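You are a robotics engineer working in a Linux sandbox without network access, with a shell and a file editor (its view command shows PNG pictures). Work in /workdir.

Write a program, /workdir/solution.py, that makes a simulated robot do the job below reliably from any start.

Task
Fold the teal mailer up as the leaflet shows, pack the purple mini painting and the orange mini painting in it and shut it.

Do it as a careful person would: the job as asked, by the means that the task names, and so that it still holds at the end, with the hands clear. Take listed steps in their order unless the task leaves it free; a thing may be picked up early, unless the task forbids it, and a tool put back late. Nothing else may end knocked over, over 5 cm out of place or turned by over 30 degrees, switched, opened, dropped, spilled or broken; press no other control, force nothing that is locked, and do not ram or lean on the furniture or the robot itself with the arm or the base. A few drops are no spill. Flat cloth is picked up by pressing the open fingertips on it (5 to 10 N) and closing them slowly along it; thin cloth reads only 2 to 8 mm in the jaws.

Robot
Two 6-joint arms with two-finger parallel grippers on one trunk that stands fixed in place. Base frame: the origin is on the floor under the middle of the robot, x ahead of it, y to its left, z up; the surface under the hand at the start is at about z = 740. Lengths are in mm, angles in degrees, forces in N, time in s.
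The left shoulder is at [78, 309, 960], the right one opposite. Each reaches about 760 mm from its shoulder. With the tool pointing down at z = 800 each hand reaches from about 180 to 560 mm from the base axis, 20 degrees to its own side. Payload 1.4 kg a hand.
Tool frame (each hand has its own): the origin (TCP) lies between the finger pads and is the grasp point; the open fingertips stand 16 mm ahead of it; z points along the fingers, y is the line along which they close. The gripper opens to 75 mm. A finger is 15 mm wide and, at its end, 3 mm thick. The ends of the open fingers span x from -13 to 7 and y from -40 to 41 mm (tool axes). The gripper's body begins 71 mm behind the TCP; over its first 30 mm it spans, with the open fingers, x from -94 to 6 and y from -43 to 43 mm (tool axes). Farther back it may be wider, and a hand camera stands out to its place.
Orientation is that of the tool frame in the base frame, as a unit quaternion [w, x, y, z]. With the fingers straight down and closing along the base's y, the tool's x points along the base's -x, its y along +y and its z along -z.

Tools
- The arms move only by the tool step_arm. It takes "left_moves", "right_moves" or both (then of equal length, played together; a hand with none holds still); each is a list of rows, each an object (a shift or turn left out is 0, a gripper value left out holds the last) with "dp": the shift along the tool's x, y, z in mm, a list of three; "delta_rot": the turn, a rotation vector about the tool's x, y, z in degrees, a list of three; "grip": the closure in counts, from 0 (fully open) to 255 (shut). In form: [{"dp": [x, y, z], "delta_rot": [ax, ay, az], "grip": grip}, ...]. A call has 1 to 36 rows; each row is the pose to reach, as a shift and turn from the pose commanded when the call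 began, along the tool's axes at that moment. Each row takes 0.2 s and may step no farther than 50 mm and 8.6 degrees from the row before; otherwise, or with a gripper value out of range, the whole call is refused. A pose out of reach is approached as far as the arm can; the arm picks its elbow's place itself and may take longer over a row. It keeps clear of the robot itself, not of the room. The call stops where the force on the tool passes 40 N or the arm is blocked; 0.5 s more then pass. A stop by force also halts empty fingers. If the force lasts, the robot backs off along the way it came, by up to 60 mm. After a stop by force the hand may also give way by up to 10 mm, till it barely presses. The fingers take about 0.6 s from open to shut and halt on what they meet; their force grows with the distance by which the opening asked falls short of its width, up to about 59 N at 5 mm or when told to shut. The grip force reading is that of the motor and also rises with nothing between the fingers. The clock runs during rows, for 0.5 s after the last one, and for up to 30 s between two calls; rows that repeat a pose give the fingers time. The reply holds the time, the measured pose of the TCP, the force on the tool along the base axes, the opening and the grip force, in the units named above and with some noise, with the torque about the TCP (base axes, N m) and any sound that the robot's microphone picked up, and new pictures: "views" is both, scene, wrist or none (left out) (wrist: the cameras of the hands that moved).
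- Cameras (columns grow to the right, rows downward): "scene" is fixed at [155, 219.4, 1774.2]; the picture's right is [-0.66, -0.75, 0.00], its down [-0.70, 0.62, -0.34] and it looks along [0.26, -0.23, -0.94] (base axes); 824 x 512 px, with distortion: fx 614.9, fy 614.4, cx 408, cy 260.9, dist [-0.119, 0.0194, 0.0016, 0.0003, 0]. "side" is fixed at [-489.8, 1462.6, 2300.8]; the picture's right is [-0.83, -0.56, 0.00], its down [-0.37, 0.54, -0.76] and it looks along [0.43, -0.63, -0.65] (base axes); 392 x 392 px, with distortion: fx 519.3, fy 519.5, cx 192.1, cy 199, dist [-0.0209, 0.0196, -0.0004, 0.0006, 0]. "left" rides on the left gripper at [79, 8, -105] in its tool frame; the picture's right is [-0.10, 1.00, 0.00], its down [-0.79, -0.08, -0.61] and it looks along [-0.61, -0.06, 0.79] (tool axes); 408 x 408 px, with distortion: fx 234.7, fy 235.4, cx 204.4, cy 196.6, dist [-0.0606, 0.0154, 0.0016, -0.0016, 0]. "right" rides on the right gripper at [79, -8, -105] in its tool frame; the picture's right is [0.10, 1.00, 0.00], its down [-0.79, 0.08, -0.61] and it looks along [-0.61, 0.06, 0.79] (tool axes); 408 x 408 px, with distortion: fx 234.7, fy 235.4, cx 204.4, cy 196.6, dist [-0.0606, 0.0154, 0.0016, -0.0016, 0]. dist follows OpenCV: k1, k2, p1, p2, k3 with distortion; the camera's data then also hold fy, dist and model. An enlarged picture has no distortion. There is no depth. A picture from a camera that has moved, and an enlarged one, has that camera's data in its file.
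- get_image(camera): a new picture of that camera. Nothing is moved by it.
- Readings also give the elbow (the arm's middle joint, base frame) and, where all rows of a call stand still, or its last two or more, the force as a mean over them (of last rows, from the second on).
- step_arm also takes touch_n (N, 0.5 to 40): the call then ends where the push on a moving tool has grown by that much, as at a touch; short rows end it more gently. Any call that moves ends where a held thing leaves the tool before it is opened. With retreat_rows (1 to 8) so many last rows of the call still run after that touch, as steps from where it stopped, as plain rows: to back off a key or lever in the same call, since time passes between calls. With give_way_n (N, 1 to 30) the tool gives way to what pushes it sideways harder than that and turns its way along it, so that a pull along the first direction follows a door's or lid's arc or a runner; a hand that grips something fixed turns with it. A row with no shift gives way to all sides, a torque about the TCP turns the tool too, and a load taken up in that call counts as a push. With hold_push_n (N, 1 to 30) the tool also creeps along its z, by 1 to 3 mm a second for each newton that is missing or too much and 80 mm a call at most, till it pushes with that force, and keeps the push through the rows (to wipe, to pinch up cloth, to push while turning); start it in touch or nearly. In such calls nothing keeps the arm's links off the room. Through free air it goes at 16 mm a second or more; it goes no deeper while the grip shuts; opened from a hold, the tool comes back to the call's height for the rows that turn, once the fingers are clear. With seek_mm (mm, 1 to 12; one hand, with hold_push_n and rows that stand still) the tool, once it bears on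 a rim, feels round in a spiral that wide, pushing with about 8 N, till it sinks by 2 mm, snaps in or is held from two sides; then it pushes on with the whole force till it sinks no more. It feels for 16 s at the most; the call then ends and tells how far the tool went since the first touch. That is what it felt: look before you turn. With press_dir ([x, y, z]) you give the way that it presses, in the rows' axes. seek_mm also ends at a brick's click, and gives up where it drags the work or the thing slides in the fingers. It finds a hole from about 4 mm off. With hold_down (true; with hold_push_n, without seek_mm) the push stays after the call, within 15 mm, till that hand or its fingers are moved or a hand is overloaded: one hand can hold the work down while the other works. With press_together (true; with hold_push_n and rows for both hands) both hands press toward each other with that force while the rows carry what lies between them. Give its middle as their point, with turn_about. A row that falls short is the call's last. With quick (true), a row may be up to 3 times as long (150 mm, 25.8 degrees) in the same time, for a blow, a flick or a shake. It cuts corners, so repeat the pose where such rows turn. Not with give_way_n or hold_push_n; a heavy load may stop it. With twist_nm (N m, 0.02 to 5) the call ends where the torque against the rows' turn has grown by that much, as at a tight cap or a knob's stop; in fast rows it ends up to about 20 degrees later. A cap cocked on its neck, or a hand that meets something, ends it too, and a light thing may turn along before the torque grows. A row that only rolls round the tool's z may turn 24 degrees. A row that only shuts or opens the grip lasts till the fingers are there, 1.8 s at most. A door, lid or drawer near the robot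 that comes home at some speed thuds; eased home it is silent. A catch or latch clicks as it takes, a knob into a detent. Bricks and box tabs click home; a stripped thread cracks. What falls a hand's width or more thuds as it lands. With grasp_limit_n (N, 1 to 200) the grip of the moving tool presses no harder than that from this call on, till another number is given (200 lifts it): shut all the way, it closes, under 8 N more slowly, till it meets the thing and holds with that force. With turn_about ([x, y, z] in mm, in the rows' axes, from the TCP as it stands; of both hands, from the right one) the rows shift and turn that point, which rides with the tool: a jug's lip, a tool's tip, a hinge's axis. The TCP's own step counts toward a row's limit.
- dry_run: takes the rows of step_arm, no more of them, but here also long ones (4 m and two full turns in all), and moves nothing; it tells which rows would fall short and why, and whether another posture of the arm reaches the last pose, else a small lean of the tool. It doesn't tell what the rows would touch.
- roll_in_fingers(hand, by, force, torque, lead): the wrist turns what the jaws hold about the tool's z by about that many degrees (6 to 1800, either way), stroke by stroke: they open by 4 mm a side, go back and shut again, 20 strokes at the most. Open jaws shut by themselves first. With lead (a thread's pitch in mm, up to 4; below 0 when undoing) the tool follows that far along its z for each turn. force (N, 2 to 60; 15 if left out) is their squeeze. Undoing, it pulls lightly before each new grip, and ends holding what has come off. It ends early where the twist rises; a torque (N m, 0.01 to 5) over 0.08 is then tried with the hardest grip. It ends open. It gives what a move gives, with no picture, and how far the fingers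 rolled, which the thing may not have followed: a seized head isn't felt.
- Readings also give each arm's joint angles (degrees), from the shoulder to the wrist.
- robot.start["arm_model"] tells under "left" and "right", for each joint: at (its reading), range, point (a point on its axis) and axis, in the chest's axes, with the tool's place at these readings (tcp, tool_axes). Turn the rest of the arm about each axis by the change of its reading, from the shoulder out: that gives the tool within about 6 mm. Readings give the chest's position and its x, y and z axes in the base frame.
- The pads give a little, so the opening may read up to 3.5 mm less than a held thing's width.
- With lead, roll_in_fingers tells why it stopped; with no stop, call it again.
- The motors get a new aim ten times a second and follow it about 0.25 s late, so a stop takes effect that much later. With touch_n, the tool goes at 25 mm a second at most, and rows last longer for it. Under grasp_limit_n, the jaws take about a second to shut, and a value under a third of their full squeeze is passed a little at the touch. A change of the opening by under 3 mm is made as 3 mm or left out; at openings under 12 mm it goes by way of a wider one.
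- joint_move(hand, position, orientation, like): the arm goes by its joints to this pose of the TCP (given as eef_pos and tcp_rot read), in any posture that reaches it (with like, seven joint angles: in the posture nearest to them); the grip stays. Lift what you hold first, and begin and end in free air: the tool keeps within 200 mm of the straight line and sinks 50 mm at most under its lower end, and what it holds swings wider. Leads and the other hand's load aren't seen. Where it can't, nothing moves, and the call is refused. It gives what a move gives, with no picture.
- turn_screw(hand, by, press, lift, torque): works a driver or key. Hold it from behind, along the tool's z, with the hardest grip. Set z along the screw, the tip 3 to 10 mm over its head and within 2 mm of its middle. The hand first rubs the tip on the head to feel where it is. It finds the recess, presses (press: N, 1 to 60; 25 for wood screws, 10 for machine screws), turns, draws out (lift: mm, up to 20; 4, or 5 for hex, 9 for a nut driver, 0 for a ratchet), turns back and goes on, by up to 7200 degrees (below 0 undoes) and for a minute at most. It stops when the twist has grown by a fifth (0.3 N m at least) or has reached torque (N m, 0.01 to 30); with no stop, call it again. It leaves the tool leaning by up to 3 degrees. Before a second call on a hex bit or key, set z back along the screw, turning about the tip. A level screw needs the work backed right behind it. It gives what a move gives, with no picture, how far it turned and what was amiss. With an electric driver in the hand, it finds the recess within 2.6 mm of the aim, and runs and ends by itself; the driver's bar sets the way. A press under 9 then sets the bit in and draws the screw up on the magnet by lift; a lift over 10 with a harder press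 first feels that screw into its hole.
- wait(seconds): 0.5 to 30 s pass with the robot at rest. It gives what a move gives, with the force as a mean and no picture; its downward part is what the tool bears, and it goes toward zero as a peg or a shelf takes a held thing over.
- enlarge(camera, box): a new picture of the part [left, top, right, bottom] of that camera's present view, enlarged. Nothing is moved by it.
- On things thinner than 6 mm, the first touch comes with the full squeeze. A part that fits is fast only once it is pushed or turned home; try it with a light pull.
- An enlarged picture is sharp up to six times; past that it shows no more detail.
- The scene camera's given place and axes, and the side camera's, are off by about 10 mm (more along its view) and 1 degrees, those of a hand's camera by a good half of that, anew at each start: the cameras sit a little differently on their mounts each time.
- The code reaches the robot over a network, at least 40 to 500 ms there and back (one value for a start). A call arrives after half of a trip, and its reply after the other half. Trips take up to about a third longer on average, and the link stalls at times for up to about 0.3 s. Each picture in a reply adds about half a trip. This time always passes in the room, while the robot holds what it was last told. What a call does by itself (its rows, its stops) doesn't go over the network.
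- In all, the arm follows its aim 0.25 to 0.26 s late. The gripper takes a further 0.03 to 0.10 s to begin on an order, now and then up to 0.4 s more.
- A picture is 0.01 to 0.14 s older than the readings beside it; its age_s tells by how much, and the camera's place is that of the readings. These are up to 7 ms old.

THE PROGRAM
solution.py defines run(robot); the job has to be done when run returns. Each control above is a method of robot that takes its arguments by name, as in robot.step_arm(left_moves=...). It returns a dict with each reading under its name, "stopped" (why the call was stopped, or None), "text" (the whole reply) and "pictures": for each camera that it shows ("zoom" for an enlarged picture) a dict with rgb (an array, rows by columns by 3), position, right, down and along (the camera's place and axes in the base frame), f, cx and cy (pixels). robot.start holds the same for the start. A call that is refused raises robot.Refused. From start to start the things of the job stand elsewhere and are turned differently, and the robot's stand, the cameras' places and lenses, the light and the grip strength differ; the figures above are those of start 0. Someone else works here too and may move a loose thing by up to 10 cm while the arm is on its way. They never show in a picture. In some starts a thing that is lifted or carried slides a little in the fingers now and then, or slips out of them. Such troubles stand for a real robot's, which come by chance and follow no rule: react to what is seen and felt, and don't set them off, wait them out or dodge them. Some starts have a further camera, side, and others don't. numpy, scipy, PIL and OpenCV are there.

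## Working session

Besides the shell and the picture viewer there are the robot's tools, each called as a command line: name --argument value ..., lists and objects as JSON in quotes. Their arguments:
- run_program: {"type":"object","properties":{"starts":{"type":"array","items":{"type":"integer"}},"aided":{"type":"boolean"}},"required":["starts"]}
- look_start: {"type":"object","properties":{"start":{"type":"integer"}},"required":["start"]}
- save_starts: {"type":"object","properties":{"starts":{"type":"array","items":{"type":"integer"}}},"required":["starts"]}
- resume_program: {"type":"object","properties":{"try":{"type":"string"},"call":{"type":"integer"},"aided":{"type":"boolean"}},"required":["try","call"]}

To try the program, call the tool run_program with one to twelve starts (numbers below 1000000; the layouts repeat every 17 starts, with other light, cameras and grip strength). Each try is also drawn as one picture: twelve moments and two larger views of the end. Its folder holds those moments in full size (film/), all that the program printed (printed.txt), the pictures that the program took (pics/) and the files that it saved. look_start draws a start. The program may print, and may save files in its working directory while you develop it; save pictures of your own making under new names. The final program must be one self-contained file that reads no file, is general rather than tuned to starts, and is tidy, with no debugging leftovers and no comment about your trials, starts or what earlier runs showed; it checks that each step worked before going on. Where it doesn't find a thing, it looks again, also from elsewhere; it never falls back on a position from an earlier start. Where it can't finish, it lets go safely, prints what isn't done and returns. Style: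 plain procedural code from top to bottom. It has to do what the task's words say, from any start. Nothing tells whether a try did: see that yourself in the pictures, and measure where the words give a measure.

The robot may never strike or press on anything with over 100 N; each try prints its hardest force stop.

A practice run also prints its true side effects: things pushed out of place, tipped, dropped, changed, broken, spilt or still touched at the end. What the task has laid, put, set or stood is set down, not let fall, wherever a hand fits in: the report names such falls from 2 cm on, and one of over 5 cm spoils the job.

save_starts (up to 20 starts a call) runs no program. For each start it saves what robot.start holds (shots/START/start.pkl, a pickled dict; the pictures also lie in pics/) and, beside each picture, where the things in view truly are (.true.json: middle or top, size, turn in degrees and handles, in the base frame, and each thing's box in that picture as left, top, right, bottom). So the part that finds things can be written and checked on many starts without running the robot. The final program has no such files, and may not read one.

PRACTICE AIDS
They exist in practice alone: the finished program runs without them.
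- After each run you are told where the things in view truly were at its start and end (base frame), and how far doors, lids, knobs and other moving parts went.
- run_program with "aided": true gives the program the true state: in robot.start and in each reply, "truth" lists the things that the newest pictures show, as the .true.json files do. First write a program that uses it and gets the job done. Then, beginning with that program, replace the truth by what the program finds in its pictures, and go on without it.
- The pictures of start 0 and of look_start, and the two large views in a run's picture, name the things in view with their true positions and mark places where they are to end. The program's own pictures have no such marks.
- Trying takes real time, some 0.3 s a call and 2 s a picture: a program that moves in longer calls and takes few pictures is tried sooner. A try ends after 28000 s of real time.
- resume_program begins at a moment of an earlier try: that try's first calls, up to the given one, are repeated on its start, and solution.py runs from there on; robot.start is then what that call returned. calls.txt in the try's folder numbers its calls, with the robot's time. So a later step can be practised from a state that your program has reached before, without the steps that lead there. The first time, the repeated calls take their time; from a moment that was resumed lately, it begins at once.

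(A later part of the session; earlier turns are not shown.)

```bash
cd /workdir/dev; cat src/40_vision.py src/70_lid.py
```

```text
# ---------------------------------------------------------------- seeing

def camera_of(picture):
    u, _, v = np.linalg.svd(np.column_stack([picture["right"], picture["down"], picture["along"]]))
    return dict(position=vec(*picture["position"]), axes=u @ v, rgb=picture["rgb"].astype(np.float32),
                focal=vec(picture["f"], picture.get("fy", picture["f"])), centre=vec(picture["cx"], picture["cy"]),
                dist=picture.get("dist", [0] * 5))


def shifted(camera, change):
    """The camera turned about and shifted along its own axes."""
    return dict(camera, axes=camera["axes"] @ rot(change[:3]), position=camera["position"] + camera["axes"] @ change[3:])


def mounted(camera, hand, zero, mount):
    """A hand's camera where it truly is, given the joints' zero offsets and the mount's error."""
    tcp, axes = arm_pose(hand, camera["joints"] + zero)[:2]
    position, turn = camera["in_tool"]
    return shifted(dict(camera, position=tcp + axes @ position, axes=axes @ turn), mount)


def photo(name):
    """A new picture with the best known place of its camera."""
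    camera = camera_of(S["robot"].get_image(camera=name)["pictures"][name])
    if name == "scene":
        return shifted(camera, S["scene error"])
    tcp, axes = read_pose(name)
    camera.update(joints=read_joints(name), in_tool=(axes.T @ (camera["position"] - tcp), axes.T @ camera["axes"]))
    return mounted(camera, name, S[name]["zero"], S[name]["mount"])


def project(camera, points):
    """Pixels of points; those behind or far beside the camera land well outside the picture."""
    local = (points - camera["position"]) @ camera["axes"]
    depth = np.maximum(local[..., 2], 5)
    x, y = local[..., 0] / depth, local[..., 1] / depth
    k1, k2, p1, p2 = camera["dist"][:4]
    r2 = np.minimum(x * x + y * y, 2)
    scale, xy = 1 + k1 * r2 + k2 * r2 * r2, np.clip(x * y, -1, 1)
    bent = np.stack([x * scale + 2 * p1 * xy + p2 * (r2 + 2 * np.minimum(x * x, 2)),
                     y * scale + 2 * p2 * xy + p1 * (r2 + 2 * np.minimum(y * y, 2))], -1)
    return camera["centre"] + camera["focal"] * bent


def sample(image, pixels):
    pixels = pixels.astype(np.float32)
    return cv2.remap(image, pixels[..., 0], pixels[..., 1], cv2.INTER_LINEAR)


def tealness(rgb):
    return (rgb[..., 1] - rgb[..., 0]) / (rgb[..., 1] + rgb[..., 0] + 20)


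def card_vote(rgb):
    """1 where a pixel shows teal card, -1 where it shows something else, 0 where it is too dark to tell."""
    return np.where(tealness(rgb) > .12, 1, np.where(rgb[..., 0] > 80, -1, 0)).astype(np.float32)


def table_grid(centre, reach, cell, height=0):
    """Points of a level plane as a picture whose rows go along x and whose columns go along y."""
    steps = np.arange(-reach, reach + 1, cell)
    x, y = np.meshgrid(centre[0] + steps, centre[1] + steps, indexing="ij")
    return np.stack([x, y, np.full(x.shape, TABLE + height)], -1)


def silhouette(camera, frames):
    mask = np.zeros(camera["rgb"].shape[:2], np.uint8)
    for name, (axes, shift) in frames.items():
        corners = vec(*PANELS[name][3])
        steps = np.linspace(corners, np.roll(corners, -1, 0), 4, endpoint=False, axis=1).reshape(-1, 2)
        for z in (0, 2 * HALF):
            pixels = project(camera, np.c_[steps, np.full(len(steps), z)] @ axes.T + shift)
            cv2.fillPoly(mask, [np.round(pixels * 8).astype(np.int32)], 255, shift=3)
    return mask


def search_mailer(camera, place, folds, reach, turns):
    """The place within reach of a guess, and among the given turns, where the mailer's shape fits best."""
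    cell, size = 5, 300
    seen = card_vote(sample(camera["rgb"], project(camera, table_grid(place, size + reach, cell, 3))))
    above = dict(camera, rgb=np.zeros((400, 400)), axes=DOWN, focal=vec(1, 1) * .5 * (camera["position"][2] - TABLE),
                 centre=vec(200, 200) + .5 * (place[:2] - camera["position"][:2]) * (1, -1), dist=[0] * 5)
    pixels = project(above, table_grid(place, size, cell, 3))
    best = -np.inf, place
    for turn in turns:
        shape = sample(silhouette(above, panel_frames(place + (0, 0, turn), folds)), pixels) / np.float32(255)
        score = cv2.matchTemplate(seen, 1.5 * shape - .5 * cv2.dilate(shape, np.ones((9, 9))), cv2.TM_CCORR)
        i, j = np.unravel_index(score.argmax(), score.shape)
        best = max(best, (score[i, j] / shape.sum(), place + (i * cell - reach, j * cell - reach, turn)),
                   key=lambda pair: pair[0])
    return best


def rim_pixels(camera, name, axes, shift):
    """Where the middle of a panel's rim lies in a picture, and the directions across it, outward."""
    points, normals = EDGES[name]
    middle, onward, outward = (project(camera, flat @ axes.T + shift)
                               for flat in (points, points + np.cross(UP, normals), points + normals))
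    across = (onward - middle)[:, ::-1] * (1, -1)
    across /= np.linalg.norm(across, axis=1)[:, None] + 1e-9
    return middle, across * np.sign(((outward - middle) * across).sum(1))[:, None]


def match_outline(camera, place, folds, reach):
    """Find the mailer's rim against its background within reach pixels of where the model has it."""
    frames = panel_frames(place, folds)
    mask = silhouette(camera, frames)
    offsets = np.arange(-reach - 6, reach + 6.1, .5)
    matches, expected = {}, 0
    for name, (axes, shift) in frames.items():
        middle, across = rim_pixels(camera, name, axes, shift)
        upper = project(camera, (EDGES[name][0] + UP) @ axes.T + shift)
        points = EDGES[name][0] + np.sign(((upper - middle) * across).sum(1))[:, None] * HALF * UP
        pixels = project(camera, points @ axes.T + shift)
        rim = (sample(mask, (pixels + 2 * across)[None])[0] < 60) & (sample(mask, (pixels - 2 * across)[None])[0] > 200)
        if not rim.any():
            continue
        points, pixels, across = points[rim], pixels[rim], across[rim]
        rgb = sample(camera["rgb"], pixels[:, None] + across[:, None] * offsets[None, :, None])
        teal, red = tealness(rgb), rgb[..., 0]
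        plausible = (np.maximum(teal[:, :-24], teal[:, 6:-18]) > .12) & (teal[:, 18:-6] < .02) & (red[:, 18:-6] > 70)
        rise = red[:, 14:-10] - red[:, 10:-14]
        peak = np.clip(np.where(plausible, rise, 0).argmax(1), 1, rise.shape[1] - 2)
        row = np.arange(len(peak))
        before, top, after = (rise[row, peak + k] for k in (-1, 0, 1))
        found = offsets[12 + peak] + np.clip(.25 * (before - after) / np.minimum(before - 2 * top + after, -1e-3), -.3, .3)
        good = plausible[row, peak] & (top > 15)
        expected += len(points)
        if good.any():
            matches[name] = points[good], (pixels + across * found[:, None])[good], across[good]
    return matches, expected


def misfit(camera, place, folds, matches):
    """Distance in pixels of each matched rim point from the model."""
    frames = panel_frames(place, folds)
    points = np.vstack([m[0] @ frames[name][0].T + frames[name][1] for name, m in matches.items()])
    found, across = (np.vstack([m[k] for m in matches.values()]) for k in (1, 2))
    return ((project(camera, points) - found) * across).sum(1)


def fit_outline(model, values, weights, reaches=(24, 14, 8, 4, 3)):
    """Adjust values till model(values) = (camera, place, folds) fits the picture.

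    Returns the values, the matches, and the number and share of rim points that agree.
    """
    prior = vec(*values)
    for reach in reaches:
        matches, expected = match_outline(*model(values), reach)
        if sum(len(m[0]) for m in matches.values()) < 15:
            return prior, {}, 0, 0
        values = least_squares(lambda v: np.r_[misfit(*model(v), matches), (v - prior) * weights], values,
                               loss="cauchy", f_scale=reach / 5, x_scale=1.0, max_nfev=12).x
    agree = (abs(misfit(*model(values), matches)) < 1).sum()
    return values, matches, agree, agree / expected


def fit_camera(camera, place):
    """Where a camera stands, judged by the flat blank at a given place."""
    rough = search_mailer(camera, place, {}, 60, range(-12, 13, 4))[1]
    turn = rot([0, 0, place[2] - rough[2]])
    camera = dict(camera, axes=turn @ camera["axes"],
                  position=turn @ (camera["position"] - vec(*rough[:2], 0)) + vec(*place[:2], 0))
    change, matches, agree, share = fit_outline(lambda v: (shifted(camera, v), place, {}), np.zeros(6), .02)
    return shifted(camera, change), matches, agree, share


def calibration_views(hand, count):
    """Safe poses, as unlike as can be, from which the hand's camera sees the blank."""
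    random = np.random.default_rng(0)
    views = []
    for _ in range(2500):
        point = vec(random.uniform(300, 480), SIDE[hand] * random.uniform(-60, 260), TABLE + random.uniform(70, 150))
        side = random.uniform(0, 360)
        axes = rot(vec(cos(side), sin(side), 0) * random.uniform(0, 50)) @ rot(UP * random.uniform(-90, 90)) @ DOWN
        lens, sight, wrist = point + axes @ vec(77, 0, -121), axes @ vec(-.61, 0, .79), point + axes @ vec(-46, 0, -182)
        if sight[2] > -.55 or lens[2] < TABLE + 140 or min(lens[0], wrist[0] - 40) < 220 or wrist[1] < -300:
            continue
        q, spare = arm_joints(hand, point - axes @ TIP, axes)
        off = np.linalg.norm(lens + sight * (TABLE - lens[2]) / sight[2] - at(0, 40, 0))
        if spare > 12:
            views.append((off, q, way(point, axes, OPEN)))
    parked = hand_balls(OTHER[hand], parking(OTHER[hand]), OPEN)
    views = [view for view in sorted(views, key=lambda view: view[0])[:200] if arm_gap(hand_balls(hand, view[2], OPEN), parked) > 25]
    views = views[:max(3 * count, sum(view[0] < 110 for view in views))]
    chosen = views[:1]
    while len(chosen) < count:
        chosen.append(max(views, key=lambda view: min(np.linalg.norm((view[1] - c[1]) * (2, 1, 1, 1, 1.5, .7)) for c in chosen)))
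    return [view[2] for view in sorted(chosen, key=lambda view: view[1][5])]


def calibrate():
    """Find the joints' zero offsets and the cameras' mounts from pictures of the flat blank.

    Returns the pictures, or none if they don't agree, as when the blank was moved meanwhile.
    """
    shots = []
    for hand in SIDE:
        for view in calibration_views(hand, 9):
            travel(hand, view)
            camera = photo(hand)
            _, matches, agree, share = fit_camera(camera, S["place"])
            if agree > 100 and share > .45:
                shots.append((hand, camera, matches))
        park(hand)
    if min(sum(shot[0] == hand for shot in shots) for hand in SIDE) < 5:
        return []

    def errors(v):
        own = {"left": v[:12], "right": v[12:24]}
        return np.concatenate([misfit(mounted(camera, hand, own[hand][:6], own[hand][6:]), S["place"] + v[24:], {}, matches)
                               for hand, camera, matches in shots])

    weights = np.r_[np.tile([10, 10, 10, 2, 2, 2, 10, 10, 10, 1, 1, 1], 2), 0, 0, 0]
    v = least_squares(lambda v: np.r_[errors(v), v * weights], np.zeros(27), loss="soft_l1", f_scale=3, max_nfev=20).x
    if np.percentile(abs(errors(v)), 90) > 1.5:
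        return []
    S["left"].update(zero=v[:6], mount=v[6:12])
    S["right"].update(zero=v[12:18], mount=v[18:24])
    S["place"] = S["place"] + v[24:]
    for hand in SIDE:
        S[hand]["pose"] = true_pose(hand)
    return [mounted(camera, hand, S[hand]["zero"], S[hand]["mount"]) for hand, camera, _ in shots]


def overviews():
    """Pictures from all three cameras, with the hands parked."""
    park("left", "right")
    return [photo(name) for name in ("left", "right", "scene")]


def find_blank():
    """Find the flat blank anywhere on the table."""
    for _ in range(3):
        found = [(*search_mailer(camera, vec(380, 100, 0), {}, 300, range(-180, 180, 6)), camera) for camera in overviews()]
        score, S["place"], _ = max(found, key=lambda entry: entry[0])
        if score > .5:
            return
        for hand in SIDE:
            travel(hand, way((330, 60 * SIDE[hand], 960), DOWN, OPEN))
            score, S["place"] = search_mailer(photo(hand), vec(380, 100, 0), {}, 300, range(-180, 180, 6))
            park(hand)
            if score > .5:
                return
    raise Trouble("the flat mailer was not found")


def measure_table(cameras):
    """The table's near edge, its right edge, and how far ahead it is free."""
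    cell = 5
    grid = table_grid((450, -50), 600, cell)
    xs, ys = grid[:, 0, 0], grid[0, :, 1]
    blank = np.zeros(grid.shape[:2], np.uint8)
    for name, (axes, shift) in panel_frames(S["place"], {}).items():
        corners = np.pad(vec(*PANELS[name][3]), ((0, 0), (0, 1))) @ axes.T + shift
        cv2.fillPoly(blank, [np.int32((corners[:, 1::-1] - (ys[0], xs[0])) / cell)], 1)
    beside = cv2.dilate(blank, np.ones((13, 13))) > cv2.dilate(blank, np.ones((7, 7)))
    free = blank > 0
    for camera in cameras:
        rgb = sample(camera["rgb"], project(camera, grid))
        tint = np.log((rgb[..., ::2] + 5) / (rgb[..., 1:2] + 5))
        lit = (rgb[..., 0] > 80) & (tint[..., 1] < -.1) & (tint[..., 0] > -.05)
        if (lit & beside).sum() > 50:
            free |= lit & (np.linalg.norm(tint - np.median(tint[lit & beside], 0), axis=-1) < .09)
    free = cv2.morphologyEx(free.astype(np.uint8), cv2.MORPH_CLOSE, np.ones((5, 5)))
    free = cv2.morphologyEx(free, cv2.MORPH_OPEN, np.ones((5, 5))) > 0
    middle = free[:, (ys > -130) & (ys < 190)]
    near = xs[np.argmax(middle.mean(1) > .3)]
    far = xs[np.argmax(((middle.mean(1) < .75) & (xs > 560)) | (xs > 850))]
    right = ys[np.argmax(free[(xs > near + 60) & (xs < 560)].mean(0) > .25)]
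    S["table"] = dict(near=near, far=far, right=right)


def hangs_on(name, ancestor):
    return name is not None and (name == ancestor or hangs_on(PANELS[name][0], ancestor))


def scan_fold(camera, name):
    """The angle of a fold at which the teal faces that it moves end where the picture's teal ends."""
    teal, votes = np.clip(tealness(camera["rgb"]) / .25, 0, 1), card_vote(camera["rgb"])

    def score(angle):
        frames = panel_frames(S["place"], dict(S["folds"], **{name: angle}))
        total = .02 * votes[silhouette(camera, frames) > 0].sum() - .03 * abs(angle - fold(name))
        for part, (axes, shift) in frames.items():
            if hangs_on(part, name):
                facing = np.sign((camera["position"] - shift) @ axes[:, 2])
                pixels, across = rim_pixels(camera, part, axes, shift + facing * HALF * axes[:, 2])
                total += (sample(teal, (pixels - 1.5 * across)[None]) - sample(teal, (pixels + 1.5 * across)[None])).sum()
        return total

    return float(max(range(-6, 111), key=score))


def fit_mailer(camera, loose):
    """Fit the mailer's place and the loose folds to a picture; True if that explains it."""
    def model(v):
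        return camera, v[:3], dict(S["folds"], **dict(zip(loose, v[3:])))

    before = S["place"], dict(S["folds"])
    values = np.r_[S["place"], [fold(name) for name in loose]]
    values, _, agree, share = fit_outline(model, values, np.r_[.1, .1, .2, np.full(len(loose), .05)])
    S["place"] = values[:3]
    if loose and agree >= 40:
        for name in loose:
            S["folds"][name] = scan_fold(camera, name)
        S["place"], _, agree, share = fit_outline(lambda v: (camera, v, S["folds"]), S["place"], vec(.1, .1, .2), (6, 3))
    if agree < 40 or share < .3:
        S["place"], S["folds"] = before
        return False
    return True


def shows_card(camera, points):
    """Whether a camera sees teal card at most of the given points of the mailer's frame."""
    pixels = project(camera, vec(*(at(*point) for point in points)))
    return card_vote(sample(camera["rgb"], pixels[None])).mean() > 0


def locate(hand, loose=()):
    """Bring the mailer's place up to date from a hand's camera, looking from elsewhere if need be."""
    near = photo(hand)
    if fit_mailer(near, loose):
        return
    last, cameras = S["place"], (near, photo("scene"))
    for reach, turns in ((120, range(-40, 41, 5)), (250, range(-180, 180, 6))):
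        for camera in cameras:
            S["place"] = search_mailer(camera, last, S["folds"], reach, turns)[1]
            if fit_mailer(camera, loose):
                return
    S["place"] = last
    raise Trouble("the mailer was not found")


# ---------------------------------------------------------------- the paintings

PAINTING = vec(102, 51, 18)
CORNERS = vec(*[(x, y, z) for x in (-.5, .5) for y in (-.5, .5) for z in (0, 1)]) * PAINTING


def paint_mask(rgb, colour):
    red, green, blue = np.moveaxis(cv2.GaussianBlur(rgb, (0, 0), .7) + 8, -1, 0)
    if colour == "purple":
        return (blue > 1.13 * green) & (red > .98 * green) & (blue - green > 9)
    return (red > 1.36 * green) & (red > 1.7 * blue) & (red > 70)


def see_painting(camera, colour, height=0):
    """Place (x, y, turn) of a painting that lies at a height, and its misfit in mm; None if not in view."""
    mask = paint_mask(camera["rgb"], colour).astype(np.uint8)
    grid = table_grid((400, -60), 480, 3, height + PAINTING[2] / 2)
    pixels = project(camera, grid)
    flat = cv2.morphologyEx(sample(mask, pixels), cv2.MORPH_CLOSE, np.ones((7, 7)))
    flat[grid[..., 0] < S["table"]["near"] - 60] = 0
    count, labels, stats, _ = cv2.connectedComponentsWithStats(flat)
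    if count < 2 or stats[1:, 4].max() < 200:
        return None
    blob = labels == 1 + stats[1:, 4].argmax()
    (x, y), _, turn = cv2.minAreaRect(grid[blob][:, :2].astype(np.float32))
    region = np.zeros_like(mask)
    cv2.fillConvexPoly(region, cv2.convexHull(np.int32(pixels[cv2.dilate(blob.astype(np.uint8), np.ones((5, 5))) > 0])), 1)
    ways = np.array([(cos(a), sin(a)) for a in range(0, 360, 10)]).T
    spots = np.argwhere(mask & region)[:, ::-1]
    extent = (spots @ ways).max(0)
    beyond = sample(camera["rgb"], (spots[(spots @ ways).argmax(0)] + 4 * ways.T)[None])[0]
    hidden = np.ptp(beyond, axis=1) < .18 * beyond.max(1) + 3
    scale = np.linalg.norm(camera["position"] - (x, y, TABLE)) / camera["focal"][0]

    def errors(v):
        """Where the robot or the picture's edge hides a side, the painting may reach farther than it is seen to."""
        corners = CORNERS @ rot([0, 0, v[2]]).T + (v[0], v[1], TABLE + height)
        excess = ((project(camera, corners) @ ways).max(0) - extent) * scale
        return np.where(hidden & (excess > 0), .01 * excess, excess)

    fit = min((least_squares(errors, [x, y, turn + quarter], loss="soft_l1", f_scale=1.5) for quarter in (0, 90)),
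              key=lambda result: result.cost)
    return fit.x, np.sqrt(np.mean(fit.fun ** 2)) + 20 * max(0, hidden.mean() - .55)




# ---------------------------------------------------------------- packing

def packing_place():
    """Where the box stands with its lid alongside the right arm, clear of the wrist."""
    x = np.clip(S["table"]["near"] + 112, 375, 410)
    return vec(x, 20, np.degrees(np.arctan2(320, x - 60)) - 174)


def over_box(x, y, z, width=SHUT, press=0.0):
    return way(at(x, y, z), tool_axes(-UP, along(0, -1, 0)), width, -press * UP)


def round_the_lid(width):
    """Waypoints from behind the lid, round its wing, to over the box."""
    return [over_box(*point, width) for point in ((270, 110, 50), (250, 20, 88), (230, -8, 88), (14, -3, 88))]


def in_box(colour, layer):
    """Whether the right camera, from over the box, sees a painting lie within the walls, on so many others."""
    seen = see_painting(photo("right"), colour, 2 * HALF + layer * PAINTING[2])
    print('  in_box', seen and (loc(vec(*seen[0][:2], 0)), seen[0][2] - S["place"][2], seen[1]))
    if not seen or seen[1] > 8:
        return False
    corners = CORNERS @ rot([0, 0, seen[0][2]]).T + vec(*seen[0][:2], TABLE) - at(0, 0, 0)
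    return (abs(corners @ rot([0, 0, S["place"][2]]))[:, :2] < (86, 62)).all()


def pack(colour, layer):
    """Lay a painting in the box, on as many others as layer says; True if it is then seen to lie there."""
    rest = 2 * HALF + layer * PAINTING[2] + 5
    park("right")
    take_painting(colour, level=True)
    move({"right": [here("right", 20 * UP)]})
    path = round_the_lid(SHUT)
    for leg in (route("right", here("right"), path[0])[1], path[1:3], path[3:]):
        if holds_painting():
            move({"right": leg}, step=24)
    if holds_painting():
        settle("right")
        move({"right": [over_box(14, -3, rest + 3), over_box(14, -3, rest, press=2)]}, step=7)
        move({"right": [dict(eased("right"), width=59)]}, dwell=2, grasp_limit_n=200)
        move({"right": [here("right", (88 - rest) * UP)]}, step=10)
    else:
        print("the %s painting slipped out of the fingers" % colour)
        travel("right", over_box(14, -3, 88, 59))
    packed = in_box(colour, layer)
    move({"right": [over_box(230, -8, 88, 59)]}, step=30)
    DBG('packed')
    return packed


# ---------------------------------------------------------------- the lid

def wing_pusher(hand):
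    def pusher(angle, force=0.0):
        point, push = behind("right wing", {"back": 90, "right wing": angle}, 121, 176, force)
        return pose(hand, point, 10 - .425 * max(angle, 0), np.interp(angle, (0, 28), (64, 72)), -120, push=push)

    return pusher


def flap_pusher(angle, force=0.0):
    point, push = behind("flap", {"back": 90, "flap": angle}, 25, 272, force)
    slants = (np.interp(angle, (0, 25, 80), values) for values in ((9, 14, 15), (73, 68, 50), (-110, -120, -120)))
    return pose("right", point, *slants, push=push)


def crease(hand, name, pusher, over, rest, most):
    """Bend a panel so far that it springs back to about where it belongs."""
    first = fold(name) - 14
    travel(hand, backed(pusher(first), 20))
    move({hand: [pusher(first)]}, step=12)
    sweep(hand, pusher, np.arange(over, first + 16, -14)[::-1], most)
    wait(4)
    DBG('held', hand)
    move({hand: [pusher(angle) for angle in range(over - 5, rest - 25, -10)]}, step=12)
    move({hand: [backed(here(hand), 60)]})
    S["folds"][name] = rest
    DBG('rest')


def astride(hand, lid, flap=119, spare=0, force=0.0, ahead=0):
    """One fingertip is on the lid and the other holds the flap in; ahead slides the first to the lid's edge."""
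    lean = np.interp(lid, (0, 30, 55, 67, 90), (6, 22, 35, 40, 32))
    folds, jaw = {"back": 90, "lid": lid, "flap": flap}, vec(0, cos(lean), sin(lean))
    on_flap, (edge, normal) = behind("flap", folds, 8, 263.5, 1)[0], behind("lid", folds, 8, 219, 1)
    width = (edge - on_flap) @ normal / (jaw @ normal) + spare
    point = ahead * edge + (1 - ahead) * (on_flap + width * jaw)
    axes = tool_axes(-sided(hand, sin(20), -sin(lean) * cos(20), cos(lean) * cos(20)), SIDE[hand] * along(*jaw))
    return way(at(0, 0, 0) + sided(hand, *point), axes, width - 3, force * sided(hand, *normal), vec(2, SIDE[hand] * width / 2, 16))


def shut_lid(hand):
    """Swing the lid down with its flap held in till the flap is behind the front wall."""
    holder = OTHER[hand]
    hold_down(holder, pose(holder, (86, 0, 68), 0, 30, -90, push=(0, 0, -15)))
    start, first = np.clip(fold("lid"), 0, 40), fold("flap") - 16
    travel(hand, backed(astride(hand, start, first, 24), 20))
    move({hand: [astride(hand, start, flap, 20) for flap in np.linspace(first, 118, 6)] + [astride(hand, start)]}, step=8)
    DBG('astride', hand)
    sweep(hand, lambda lid, force: astride(hand, lid, force=force), np.linspace(start + 8, 54, 6), most=6, slack=0)
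    DBG('54', hand)
    sweep(hand, lambda lid, force: astride(hand, lid, force=force), (60, 66), most=6, slack=0)
    DBG('66', hand)
    sweep(hand, lambda lid, force: astride(hand, lid, force=force, ahead=1), (69, 76, 83), most=5, slack=0)
    DBG('83', hand)
    let_up(hand)
    let_up(holder)
    S["folds"].update(lid=82, flap=92)
    DBG('rest')


def press_lid(hand):
    """Press the lid home; True if it went level with the walls."""
    hold_down(hand, pose(hand, (0, -46, 68), 0, 25, -90, push=(0, 0, -12)))
    wait(2)
    DBG('pressed', hand)
    level = true_tip(hand)[2] < TABLE + 70
    let_up(hand)
    S["folds"].update(lid=90, flap=90)
    DBG('rest')
    return level
```

```bash
cd /workdir/dev; cat hook.py mk.py; ls ../runs | tail -12; sed 's/\[[0-9]*:F[^]]*\]/./g' ../runs/078_start20/log.txt | cut -c1-220 | head -70
```

```text
# ======== DEV HOOK
import pickle as _pk, os as _os, threading as _th, time as _time
np.set_printoptions(precision=1, suppress=True, linewidth=200)
TRUTH = {}
def _note(r):
    for t in (r.get('truth') or []): TRUTH[t['name'].replace('teal mailer ', '')] = dict(t, seen=r.get('clock'))
class Spy:
    def __init__(s, r): s.r = r; s.start = r.start; s.Refused = r.Refused; s.n = 0; _note(r.start)
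    def __getattr__(s, k):
        def f(**a):
            r = getattr(s.r, k)(**a); s.n += 1; _note(r)
            for l in r['text'].split('\n'):
                if k in ('step_arm','wait') and not l.startswith(('left_', 'right_', 'chest', 'clock', 'truth')) and 'joints allow' not in l and 'stops so far' not in l and l.strip(): print('  >>', l[:160])
            for h in SIDE:
                F = np.linalg.norm(r.get(h + '_contact_force', 0))
                if F > 30 and k == 'step_arm' and abs(F - s.__dict__.get(h, 0)) > 2: print('  FORCE', h, round(F), np.array(r[h + '_contact_force']), 't%.0f' % r['clock']); s.__dict__[h] = F
            return r
        return f
def loc(p): return rot([0, 0, -S['place'][2]]) @ (p - at(0, 0, 0))
def truth(tag=''):
    ab = lambda n: ''.join(w[0] for w in n.split()).upper() + ('p' if n.endswith('top') else '')
    m = TRUTH.get('teal mailer')
    if m: print(f"  T{S['reply']['clock']:.0f} {tag} box", m['centre'], m['yaw'], m.get('tilt'), ' '.join(f"{ab(n)}={t['now']:.0f}" for n, t in sorted(TRUTH.items()) if abs(t.get('now', 0)) > 3.4))
def peek(tag='', w=100, p=None):
    c = shifted(S['cam0'], S['scene error']); u, v = project(c, at(0, 20, 40) if p is None else p); H, W = S['cam0']['rgb'].shape[:2]; wx = w * W / H
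    S['robot'].enlarge(camera='scene', box=[int(max(0, u - wx)), int(max(0, v - w)), int(min(W, u + wx)), int(min(H, v + w))]); truth(tag)
def rep(*hs):
    print(f"   t{S['reply']['clock']:.0f}", *[f"{h[0]} {loc(true_tip(h))} e{loc(true_tip(h)) - loc(here(h)['point'])} o{opening(h):.1f}/{S['reply'][h+'_grip_force']:.1f}" for h in hs])
_CK = {}
def ck(name):
    _CK[name] = (S['robot'].n + S.get('n0', 0), _pk.dumps({k: ({a: b for a, b in v.items() if a not in ('pictures', 'arm_model', 'truth')} if k == 'reply' else v) for k, v in S.items() if k != 'robot'}))
    _pk.dump(_CK, open('ck.pkl', 'wb')); print('== ck', name, _CK[name][0], 't%.0f' % S['reply']['clock'])
def _bark(): print('WATCHDOG', flush=True); _os._exit(1)
_t = _th.Timer(WD_SECONDS, _bark); _t.daemon = True; _t.start()
def dev_start(robot):
    robot = Spy(robot)
    if RESUME:
        n, blob = RESUME; S.update(_pk.loads(blob)); S['robot'] = robot; S['n0'] = n
    else:
        begin(robot); c = camera_of(robot.start['pictures']['scene']); c['rgb'] = np.zeros(c['rgb'].shape[:2] + (0,)); S['cam0'] = c
    return robot
def DBG(tag, *hs):
    if hs: rep(*hs)
    peek(tag)
def tipzoom(h, tip, w=34, tag=''):
    s = SIDE[h]; d = vec(*tip) - vec(79, 8 * s, -105)
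    rt = vec(-.1 * s, 1, 0); dn = vec(-.79, -.08 * s, -.61); al = vec(-.61, -.06 * s, .79)
    u = 204 + 235 * d @ rt / (d @ al); v = 197 + 235 * d @ dn / (d @ al)
    S['robot'].enlarge(camera=h, box=[int(max(0,u - w)), int(max(0,v - w)), int(min(408,u + w)), int(min(408,v + w))]); rep(h)
    if tag: truth(tag)
def dry(h, p, R):
    p0, R0 = S[h]['command']
    return S['robot'].dry_run(**{h + '_moves': [dict(dp=(R0.T @ (p - p0)).tolist(), delta_rot=rotvec(R0.T @ R).tolist())]})['text']
_ZN=[0]
def ZOOM(h, w=100, tip=None):
    s = SIDE[h]; d = vec(2,0,16) - vec(79, 8 * s, -105)
    rt = vec(-.1 * s, 1, 0); dn = vec(-.79, -.08 * s, -.61); al = vec(-.61, -.06 * s, .79)
    u = 204 + 235 * d @ rt / (d @ al); v = 197 + 235 * d @ dn / (d @ al)
    r = S['robot'].enlarge(camera=h, box=[int(max(0,u - w)), int(max(0,v - w)), int(min(408,u + w)), int(min(408,v + w))])
    pic = r['pictures']['zoom']; c = camera_of(pic); tcp, axes = read_pose(h)
    c.update(joints=read_joints(h), in_tool=(axes.T @ (c["position"] - tcp), axes.T @ c["axes"])); c = mounted(c, h, S[h]['zero'], S[h]['mount'])
    im = np.ascontiguousarray(pic['rgb'][..., ::-1]); L = lambda P, col: cv2.polylines(im, [np.int32(np.clip(project(c, P), -2000, 2000) * 8)], True, col, 1, cv2.LINE_AA, 3)
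    for n, (R, t) in panel_frames(S['place'], S['folds']).items():
        k = vec(*PANELS[n][3]); L(np.c_[k, np.full(len(k), 3)] @ R.T + t, (0, 0, 255))
    p, R = true_pose(h); o = opening(h) / 2
    for g in (-1, 1): L(vec((7, g * o, 16), (7, g * (o + 3), 16), (-3, g * (o + 3), 16), (-3, g * o, 16)) @ R.T + p, (0, 255, 255))
    _ZN[0] += 1; cv2.imwrite('z%02d.png' % _ZN[0], im); rep(h)
def DBG2(angle, force, h):
    e = loc(true_tip(h)) - loc(here(h)['point']); print(f"[{angle:.0f}:F{force:.1f} e{e[0]:.0f},{e[1]:.0f},{e[2]:.0f}]", end='')

import sys as _sys, builtins as _b
_LOG = open('log.txt', 'w')
def print(*a, **k):
    _b.print(*a, **k, file=_LOG, flush=True)
    if VERBOSE or (a and isinstance(a[0], str) and a[0].startswith(('stopped', 'trying', 'the mailer', 'while'))): _b.print(*a, **k, flush=True)
def SEEN(loose):
    print('  see', S['place'], {n: round(S['folds'][n]) for n in loose}); truth('seen')
def SKIP(i): return i <= S.get('done', -1) or i > LAST
def DONE(i):
    S['done'] = i; ck('s%d' % i); print('=====', STEPS[i][0], 'real %.0f' % (_time.time() - _T0), 'cpu %.0f' % _time.process_time(), S.get('table') if i == 0 else '')
_T0 = _time.time(); VERBOSE = False; LAST = 99

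_locate = locate; _photo = photo; _DUMP = []
def photo(name):
    c = _photo(name); S['lastcam'] = None; _LAST[name] = c; return c
_LAST = {}
def locate(hand, loose=()):
    before = S['place'].copy(), dict(S['folds'])
    try: _locate(hand, loose)
    finally:
        c = _LAST[hand]; _DUMP.append(dict(cam=dict(c, rgb=c['rgb'].astype(np.uint8)), before=before, after=(S['place'].copy(), dict(S['folds'])), loose=loose, t=S['reply']['clock'], hand=hand,
            truth={n: t.get('now', t.get('centre')) for n, t in TRUTH.items()}))
        _pk.dump(_DUMP[-1], open('loc%03d.pkl' % len(_DUMP), 'wb'))
"""mk.py exp.py [run:checkpoint]"""
import sys,glob,pickle,os
os.chdir('/workdir/dev')
src=''.join(open(f).read() for f in sorted(glob.glob('src/*.py')))
if len(sys.argv)>1:
    res='None'
    if len(sys.argv)>2:
        n,name=sys.argv[2].split(':');d=glob.glob('/workdir/runs/%s*'%n.zfill(3))[0];c=pickle.load(open(d+'/ck.pkl','rb'))[name];res=repr(c);print('resume',os.path.basename(d),'call',c[0])
    src+='\nRESUME='+res+'\n'+open('hook.py').read().replace('WD_SECONDS',os.environ.get('WD','2400'))+open(sys.argv[1]).read()
compile(src,'solution.py','exec');open('../solution.py','w').write(src)
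076_start6
076_start7
076_start9
077_start10
078_start17
078_start18
078_start20
078_start23
078_start27
078_start31
078_start32
078_start33
== ck s0 47 t74
===== finding the mailer real 55 cpu 8 {'near': np.float64(85.0), 'far': np.float64(615.0), 'right': np.float64(-485.0)}
trying again, as the purple painting could not be gripped
trying again, as the purple painting could not be gripped
stopped, as the purple painting could not be gripped
not done: laying the purple painting aside; laying the orange painting aside; laying the blank out; lifting the back wall; folding the front wall up; folding the back wall up; folding the right ears in; folding the left 
```

```bash
cd /workdir/runs/078_start20; ls; ls pics | head -60; sed -n 45,75p calls.txt | cut -c1-200; cat ../../dev/mont.py
```

```text
calls.txt
ck.pkl
film
film.png
log.txt
pics
printed.txt
solution.py
000_left.json
000_left.png
000_right.json
000_right.png
000_scene.json
000_scene.png
000_side.json
000_side.png
003_left.json
003_left.png
004_right.json
004_right.png
005_scene.json
005_scene.png
008_left.json
008_left.png
010_left.json
010_left.png
013_left.json
013_left.png
016_left.json
016_left.png
018_left.json
018_left.png
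021_left.json
021_left.png
023_left.json
023_left.png
026_left.json
026_left.png
028_left.json
028_left.png
032_right.json
032_right.png
035_right.json
035_right.png
037_right.json
037_right.png
039_right.json
039_right.png
042_right.json
042_right.png
045_right.json
045_right.png
047_right.json
047_right.png
050_right.json
050_right.png
052_right.json
052_right.png
056_left.json
056_left.png
057_right.json
057_right.png
058_scene.json
058_scene.png
059_right.json
059_right.png
060_right.json
060_right.png
45 74.3 s get_image
46 74.4 s get_image
47 74.5 s get_image
48 74.9 s get_image
49 75.1 s get_image
50 75.2 s get_image
51 77.7 s step_arm
52 77.8 s get_image
53 80.2 s step_arm
54 80.3 s get_image
55 82.8 s step_arm
56 82.9 s get_image
57 85.4 s step_arm
58 85.5 s get_image
59 87.9 s step_arm
60 88.0 s get_image
61 90.5 s step_arm
62 90.6 s get_image
63 93.0 s step_arm
64 93.1 s get_image
65 95.6 s step_arm
66 95.7 s get_image
67 98.2 s step_arm
68 98.3 s get_image
69 100.7 s step_arm
70 100.8 s get_image
71 103.4 s step_arm
72 103.4 s get_image
73 105.9 s step_arm
74 107.1 s step_arm
75 108.7 s step_arm
import sys,cv2,numpy as np
out=sys.argv[1];cols=int(sys.argv[2]);w=int(sys.argv[3]);fs=sys.argv[4:]
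ims=[]
for f in fs:
    im=cv2.imread(f);s=w/im.shape[1];im=cv2.resize(im,None,fx=s,fy=s,interpolation=cv2.INTER_AREA if s<1 else cv2.INTER_CUBIC)[:,:w]
    cv2.putText(im,f.split('/')[-1][:-4],(4,16),0,.5,(0,0,255),1);ims.append(im)
h=max(i.shape[0] for i in ims)
ims=[np.pad(i,((0,h-i.shape[0]),(0,w-i.shape[1]),(0,0))) for i in ims]
while len(ims)%cols: ims.append(ims[0]*0)
cv2.imwrite(out,np.vstack([np.hstack(ims[i:i+cols]) for i in range(0,len(ims),cols)]))
```

```bash
cd /workdir/runs/078_start20/pics; ls *_right.png | sed -n 12,30p | tr '\n' ' '; python3 ../../../dev/mont.py /tmp/m.png 4 400 058_scene.png $(ls *_right.png | sed -n 13,30p | awk 'NR==1||NR>=6' | head -11)
```

```text
057_right.png 059_right.png 060_right.png 061_right.png 063_right.png 066_right.png 068_right.png 071_right.png 073_right.png 076_right.png 078_right.png 081_right.png 083_right.png 086_right.png 088_right.png 100_right.png 101_right.png 102_right.png 104_right.png 
```

View /tmp/m.png

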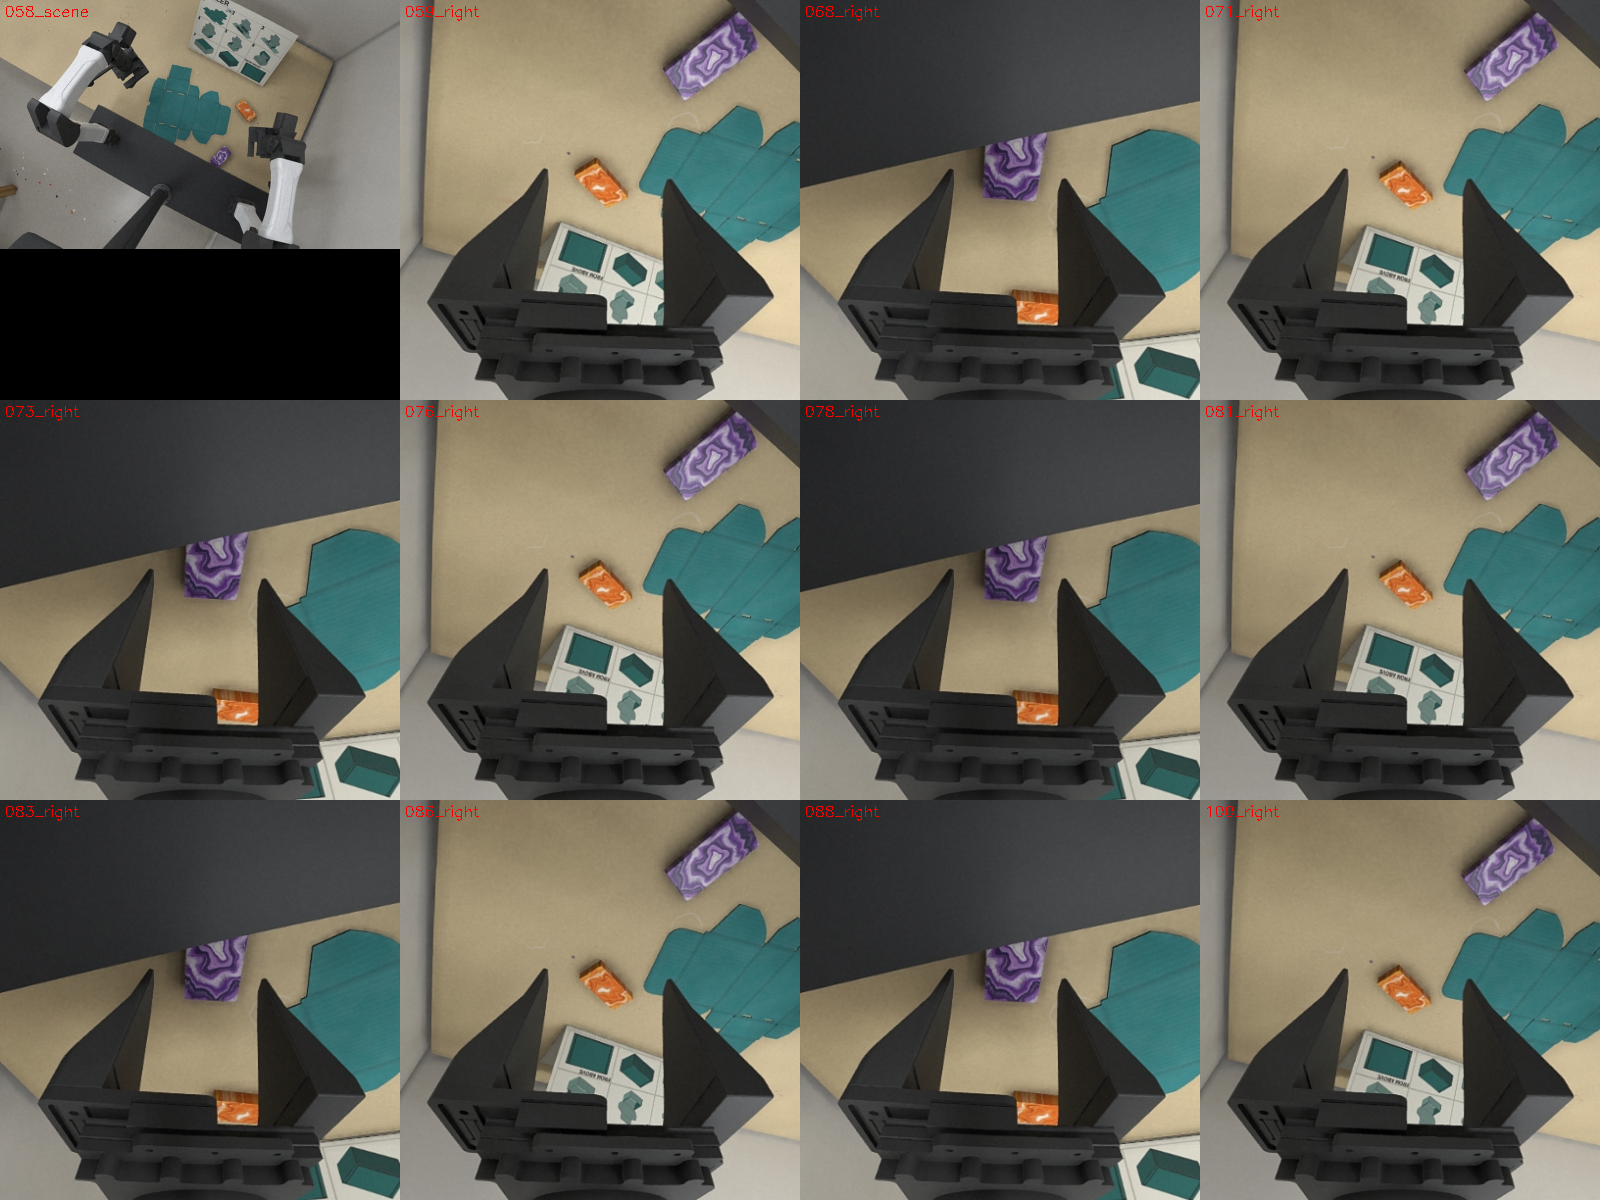

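```bash
cd /workdir/runs/078_start27; sed 's/\[[0-9]*:F[^]]*\]/./g' log.txt | cut -c1-220 | head -30; tail -30 calls.txt | cut -c1-100 | tr '\n' ';'; cat ../../dev/fake.py; cat ../../dev/fr.py
```

```text
== ck s0 48 t76
===== finding the mailer real 58 cpu 9 {'near': np.float64(120.0), 'far': np.float64(695.0), 'right': np.float64(-540.0)}
== ck s1 66 t100
===== laying the purple painting aside real 76 cpu 9 
trying again, as the right arm can't reach a waypoint
trying again, as the right arm can't reach a waypoint
stopped, as the right arm can't reach a waypoint
not done: laying the orange painting aside; laying the blank out; lifting the back wall; folding the front wall up; folding the back wall up; folding the right ears in; folding the left ears in; locking the right side; l
127 184.0 s step_arm;128 184.8 s joint_move;129 185.6 s joint_move;130 185.9 s get_image;131 186.1 s get_image;132 186.3 s get_image;133 191.4 s step_arm;134 191.5 s get_image;135 192.8 s step_arm;136 193.6 s step_arm;137 194.5 s step_arm;138 195.3 s step_arm;139 196.1 s step_arm;140 197.3 s step_arm;141 200.5 s step_arm;142 201.5 s step_arm;143 202.3 s step_arm;144 203.2 s step_arm;145 204.0 s step_arm;146 204.8 s step_arm;147 205.6 s step_arm;148 206.4 s step_arm;149 207.6 s step_arm;150 209.5 s step_arm;151 210.8 s step_arm;152 212.7 s step_arm;153 217.3 s step_arm;154 218.5 s step_arm;155 219.3 s joint_move;156 220.2 s joint_move;"""run step code without physics: reports IK limits, beam and arm-to-arm gaps"""
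from clr import *
import clr,sys,pickle
LOW={};LIM=dict(ik=3,beam=6,arm=8,fore=15)
def where():
    f=sys._getframe();o=[]
    while f: o.append('%s'%(f.f_code.co_name));f=f.f_back
    return '<'.join([x for x in o if not x.startswith(('where','step_arm','send','move','<','note','call','f','trial')) or x.startswith('fold')][:2])
def note(kind,h,v,extra=''):
    k=(kind,h[0],where())
    if not v>=LIM[kind] and not v>=LOW.get(k,(99,))[0]: LOW[k]=(round(float(v)) if v==v else -999,extra)
def fore_gap(h,q):
    J=arm_pose(h,q)[3];P=np.linspace(J[2],J[3],8)[:,::2]-(159,852)
    return (np.linalg.norm(np.maximum(P,0),axis=1)+np.minimum(P.max(1),0)).min()-40
class Fake:
    Refused=KeyError
    def step_arm(s,**k):
        r=dict(S['reply'],text='',stopped=None);n=max(len(k.get(h+'_moves',())) for h in SIDE);seq={}
        for h in SIDE:
            p0,R0=read_pose(h);seq[h]=[(p0,R0,r[h+'_opening'])]*n
            if h+'_moves' in k:
                pr=np.zeros(3);rr=np.eye(3);seq[h]=[]
                for row in k[h+'_moves']:
                    if 'grip' in row: r[h+'_opening']=max(75*(1-row['grip']/255),s.stop)
                    d=np.linalg.norm(vec(*row['dp'])-pr);a=np.linalg.norm(rotvec(rr.T@rot(row['delta_rot'])));pr=vec(*row['dp']);rr=rot(row['delta_rot'])
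                    if d>50 or a>8.6: print('  ROW too long',h,round(d),round(a,1),where())
                    p,R=p0+R0@pr,R0@rr;seq[h].append((p,R,r[h+'_opening']));q,m=arm_joints(h,p,R)
                    note('ik',h,m+2,str(q));note('beam',h,beam_gap(h,q,r[h+'_opening']));note('fore',h,fore_gap(h,q))
                q=Rotation.from_matrix(R).as_quat();r[h+'_eef_pos']=p;r[h+'_tcp_rot']=[q[3],*q[:3]]
        for a,b in list(zip(seq['left'],seq['right']))[::-2]:
            note('arm','-',arm_gap(*[hand_balls(h,way(x[0],x[1],tip=vec(0,0,0)),x[2]) for h,x in (('left',a),('right',b))]))
        return r
    def wait(s,seconds): return S['reply']
    stop=58
    start={h+k:v for h in SIDE for k,v in(('_eef_pos',[300,280*SIDE[h],950]),('_tcp_rot',[0,0,1,0]),('_opening',75))}
clr.locate=lambda *a,**k:None;clr.settle=lambda *a:None;clr.DBG=lambda *a:None;clr.ZOOM=clr.DBG2=lambda *a:None;clr.true_tip=lambda h:clr.here(h)["point"]
clr.loc=lambda p:rot([0,0,-S["place"][2]])@(p-at(0,0,0));clr.print=lambda *a,**k:None if a[0]=="   " else print(*a,**k);clr.rep=clr.truth=clr.peek=clr.ck=clr.SEEN=lambda *a:None
def trial(f,places=((300,20,-90),(350,20,-90),(430,30,-90)),table=None):
    for p in places:
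        begin(Fake());S['place']=vec(*p);S['table']=table or dict(near=p[0]-135,far=p[0]+300,right=-450);LOW.clear()
        try: f()
        except Trouble as e: print(p,'TROUBLE',e,[l.split(' in ')[-1] for l in __import__('traceback').format_exc().split('\n') if 'File' in l][-4:])
        print(p,'; '.join(f'{k[0]} {k[1]} {k[2]} {v[0]} {v[1]}' for k,v in LOW.items()))
"""replay a step from a checkpoint without physics: fr.py run ck"""
from fake import *
Fake.stop=2.5
LIM['arm']=25
def load(run,name):
    st=pickle.loads(pickle.load(open(glob.glob('../runs/'+run+'*')[0]+'/ck.pkl','rb'))[name][1]);S.update(st);S['robot']=Fake()
    for h in SIDE:
        p,R=S[h]['command'];q=Rotation.from_matrix(R).as_quat();S['reply'][h+'_eef_pos']=p;S['reply'][h+'_tcp_rot']=[q[3],*q[:3]]
def show(): print('; '.join(f'{k[0]} {k[1]} {k[2]} {v[0]} {v[1]}' for k,v in LOW.items()));LOW.clear()
if __name__=='__main__':
    load('074_start2','s10');look('right');print(packing_place());shift_mailer(packing_place(),['right']);show()
```

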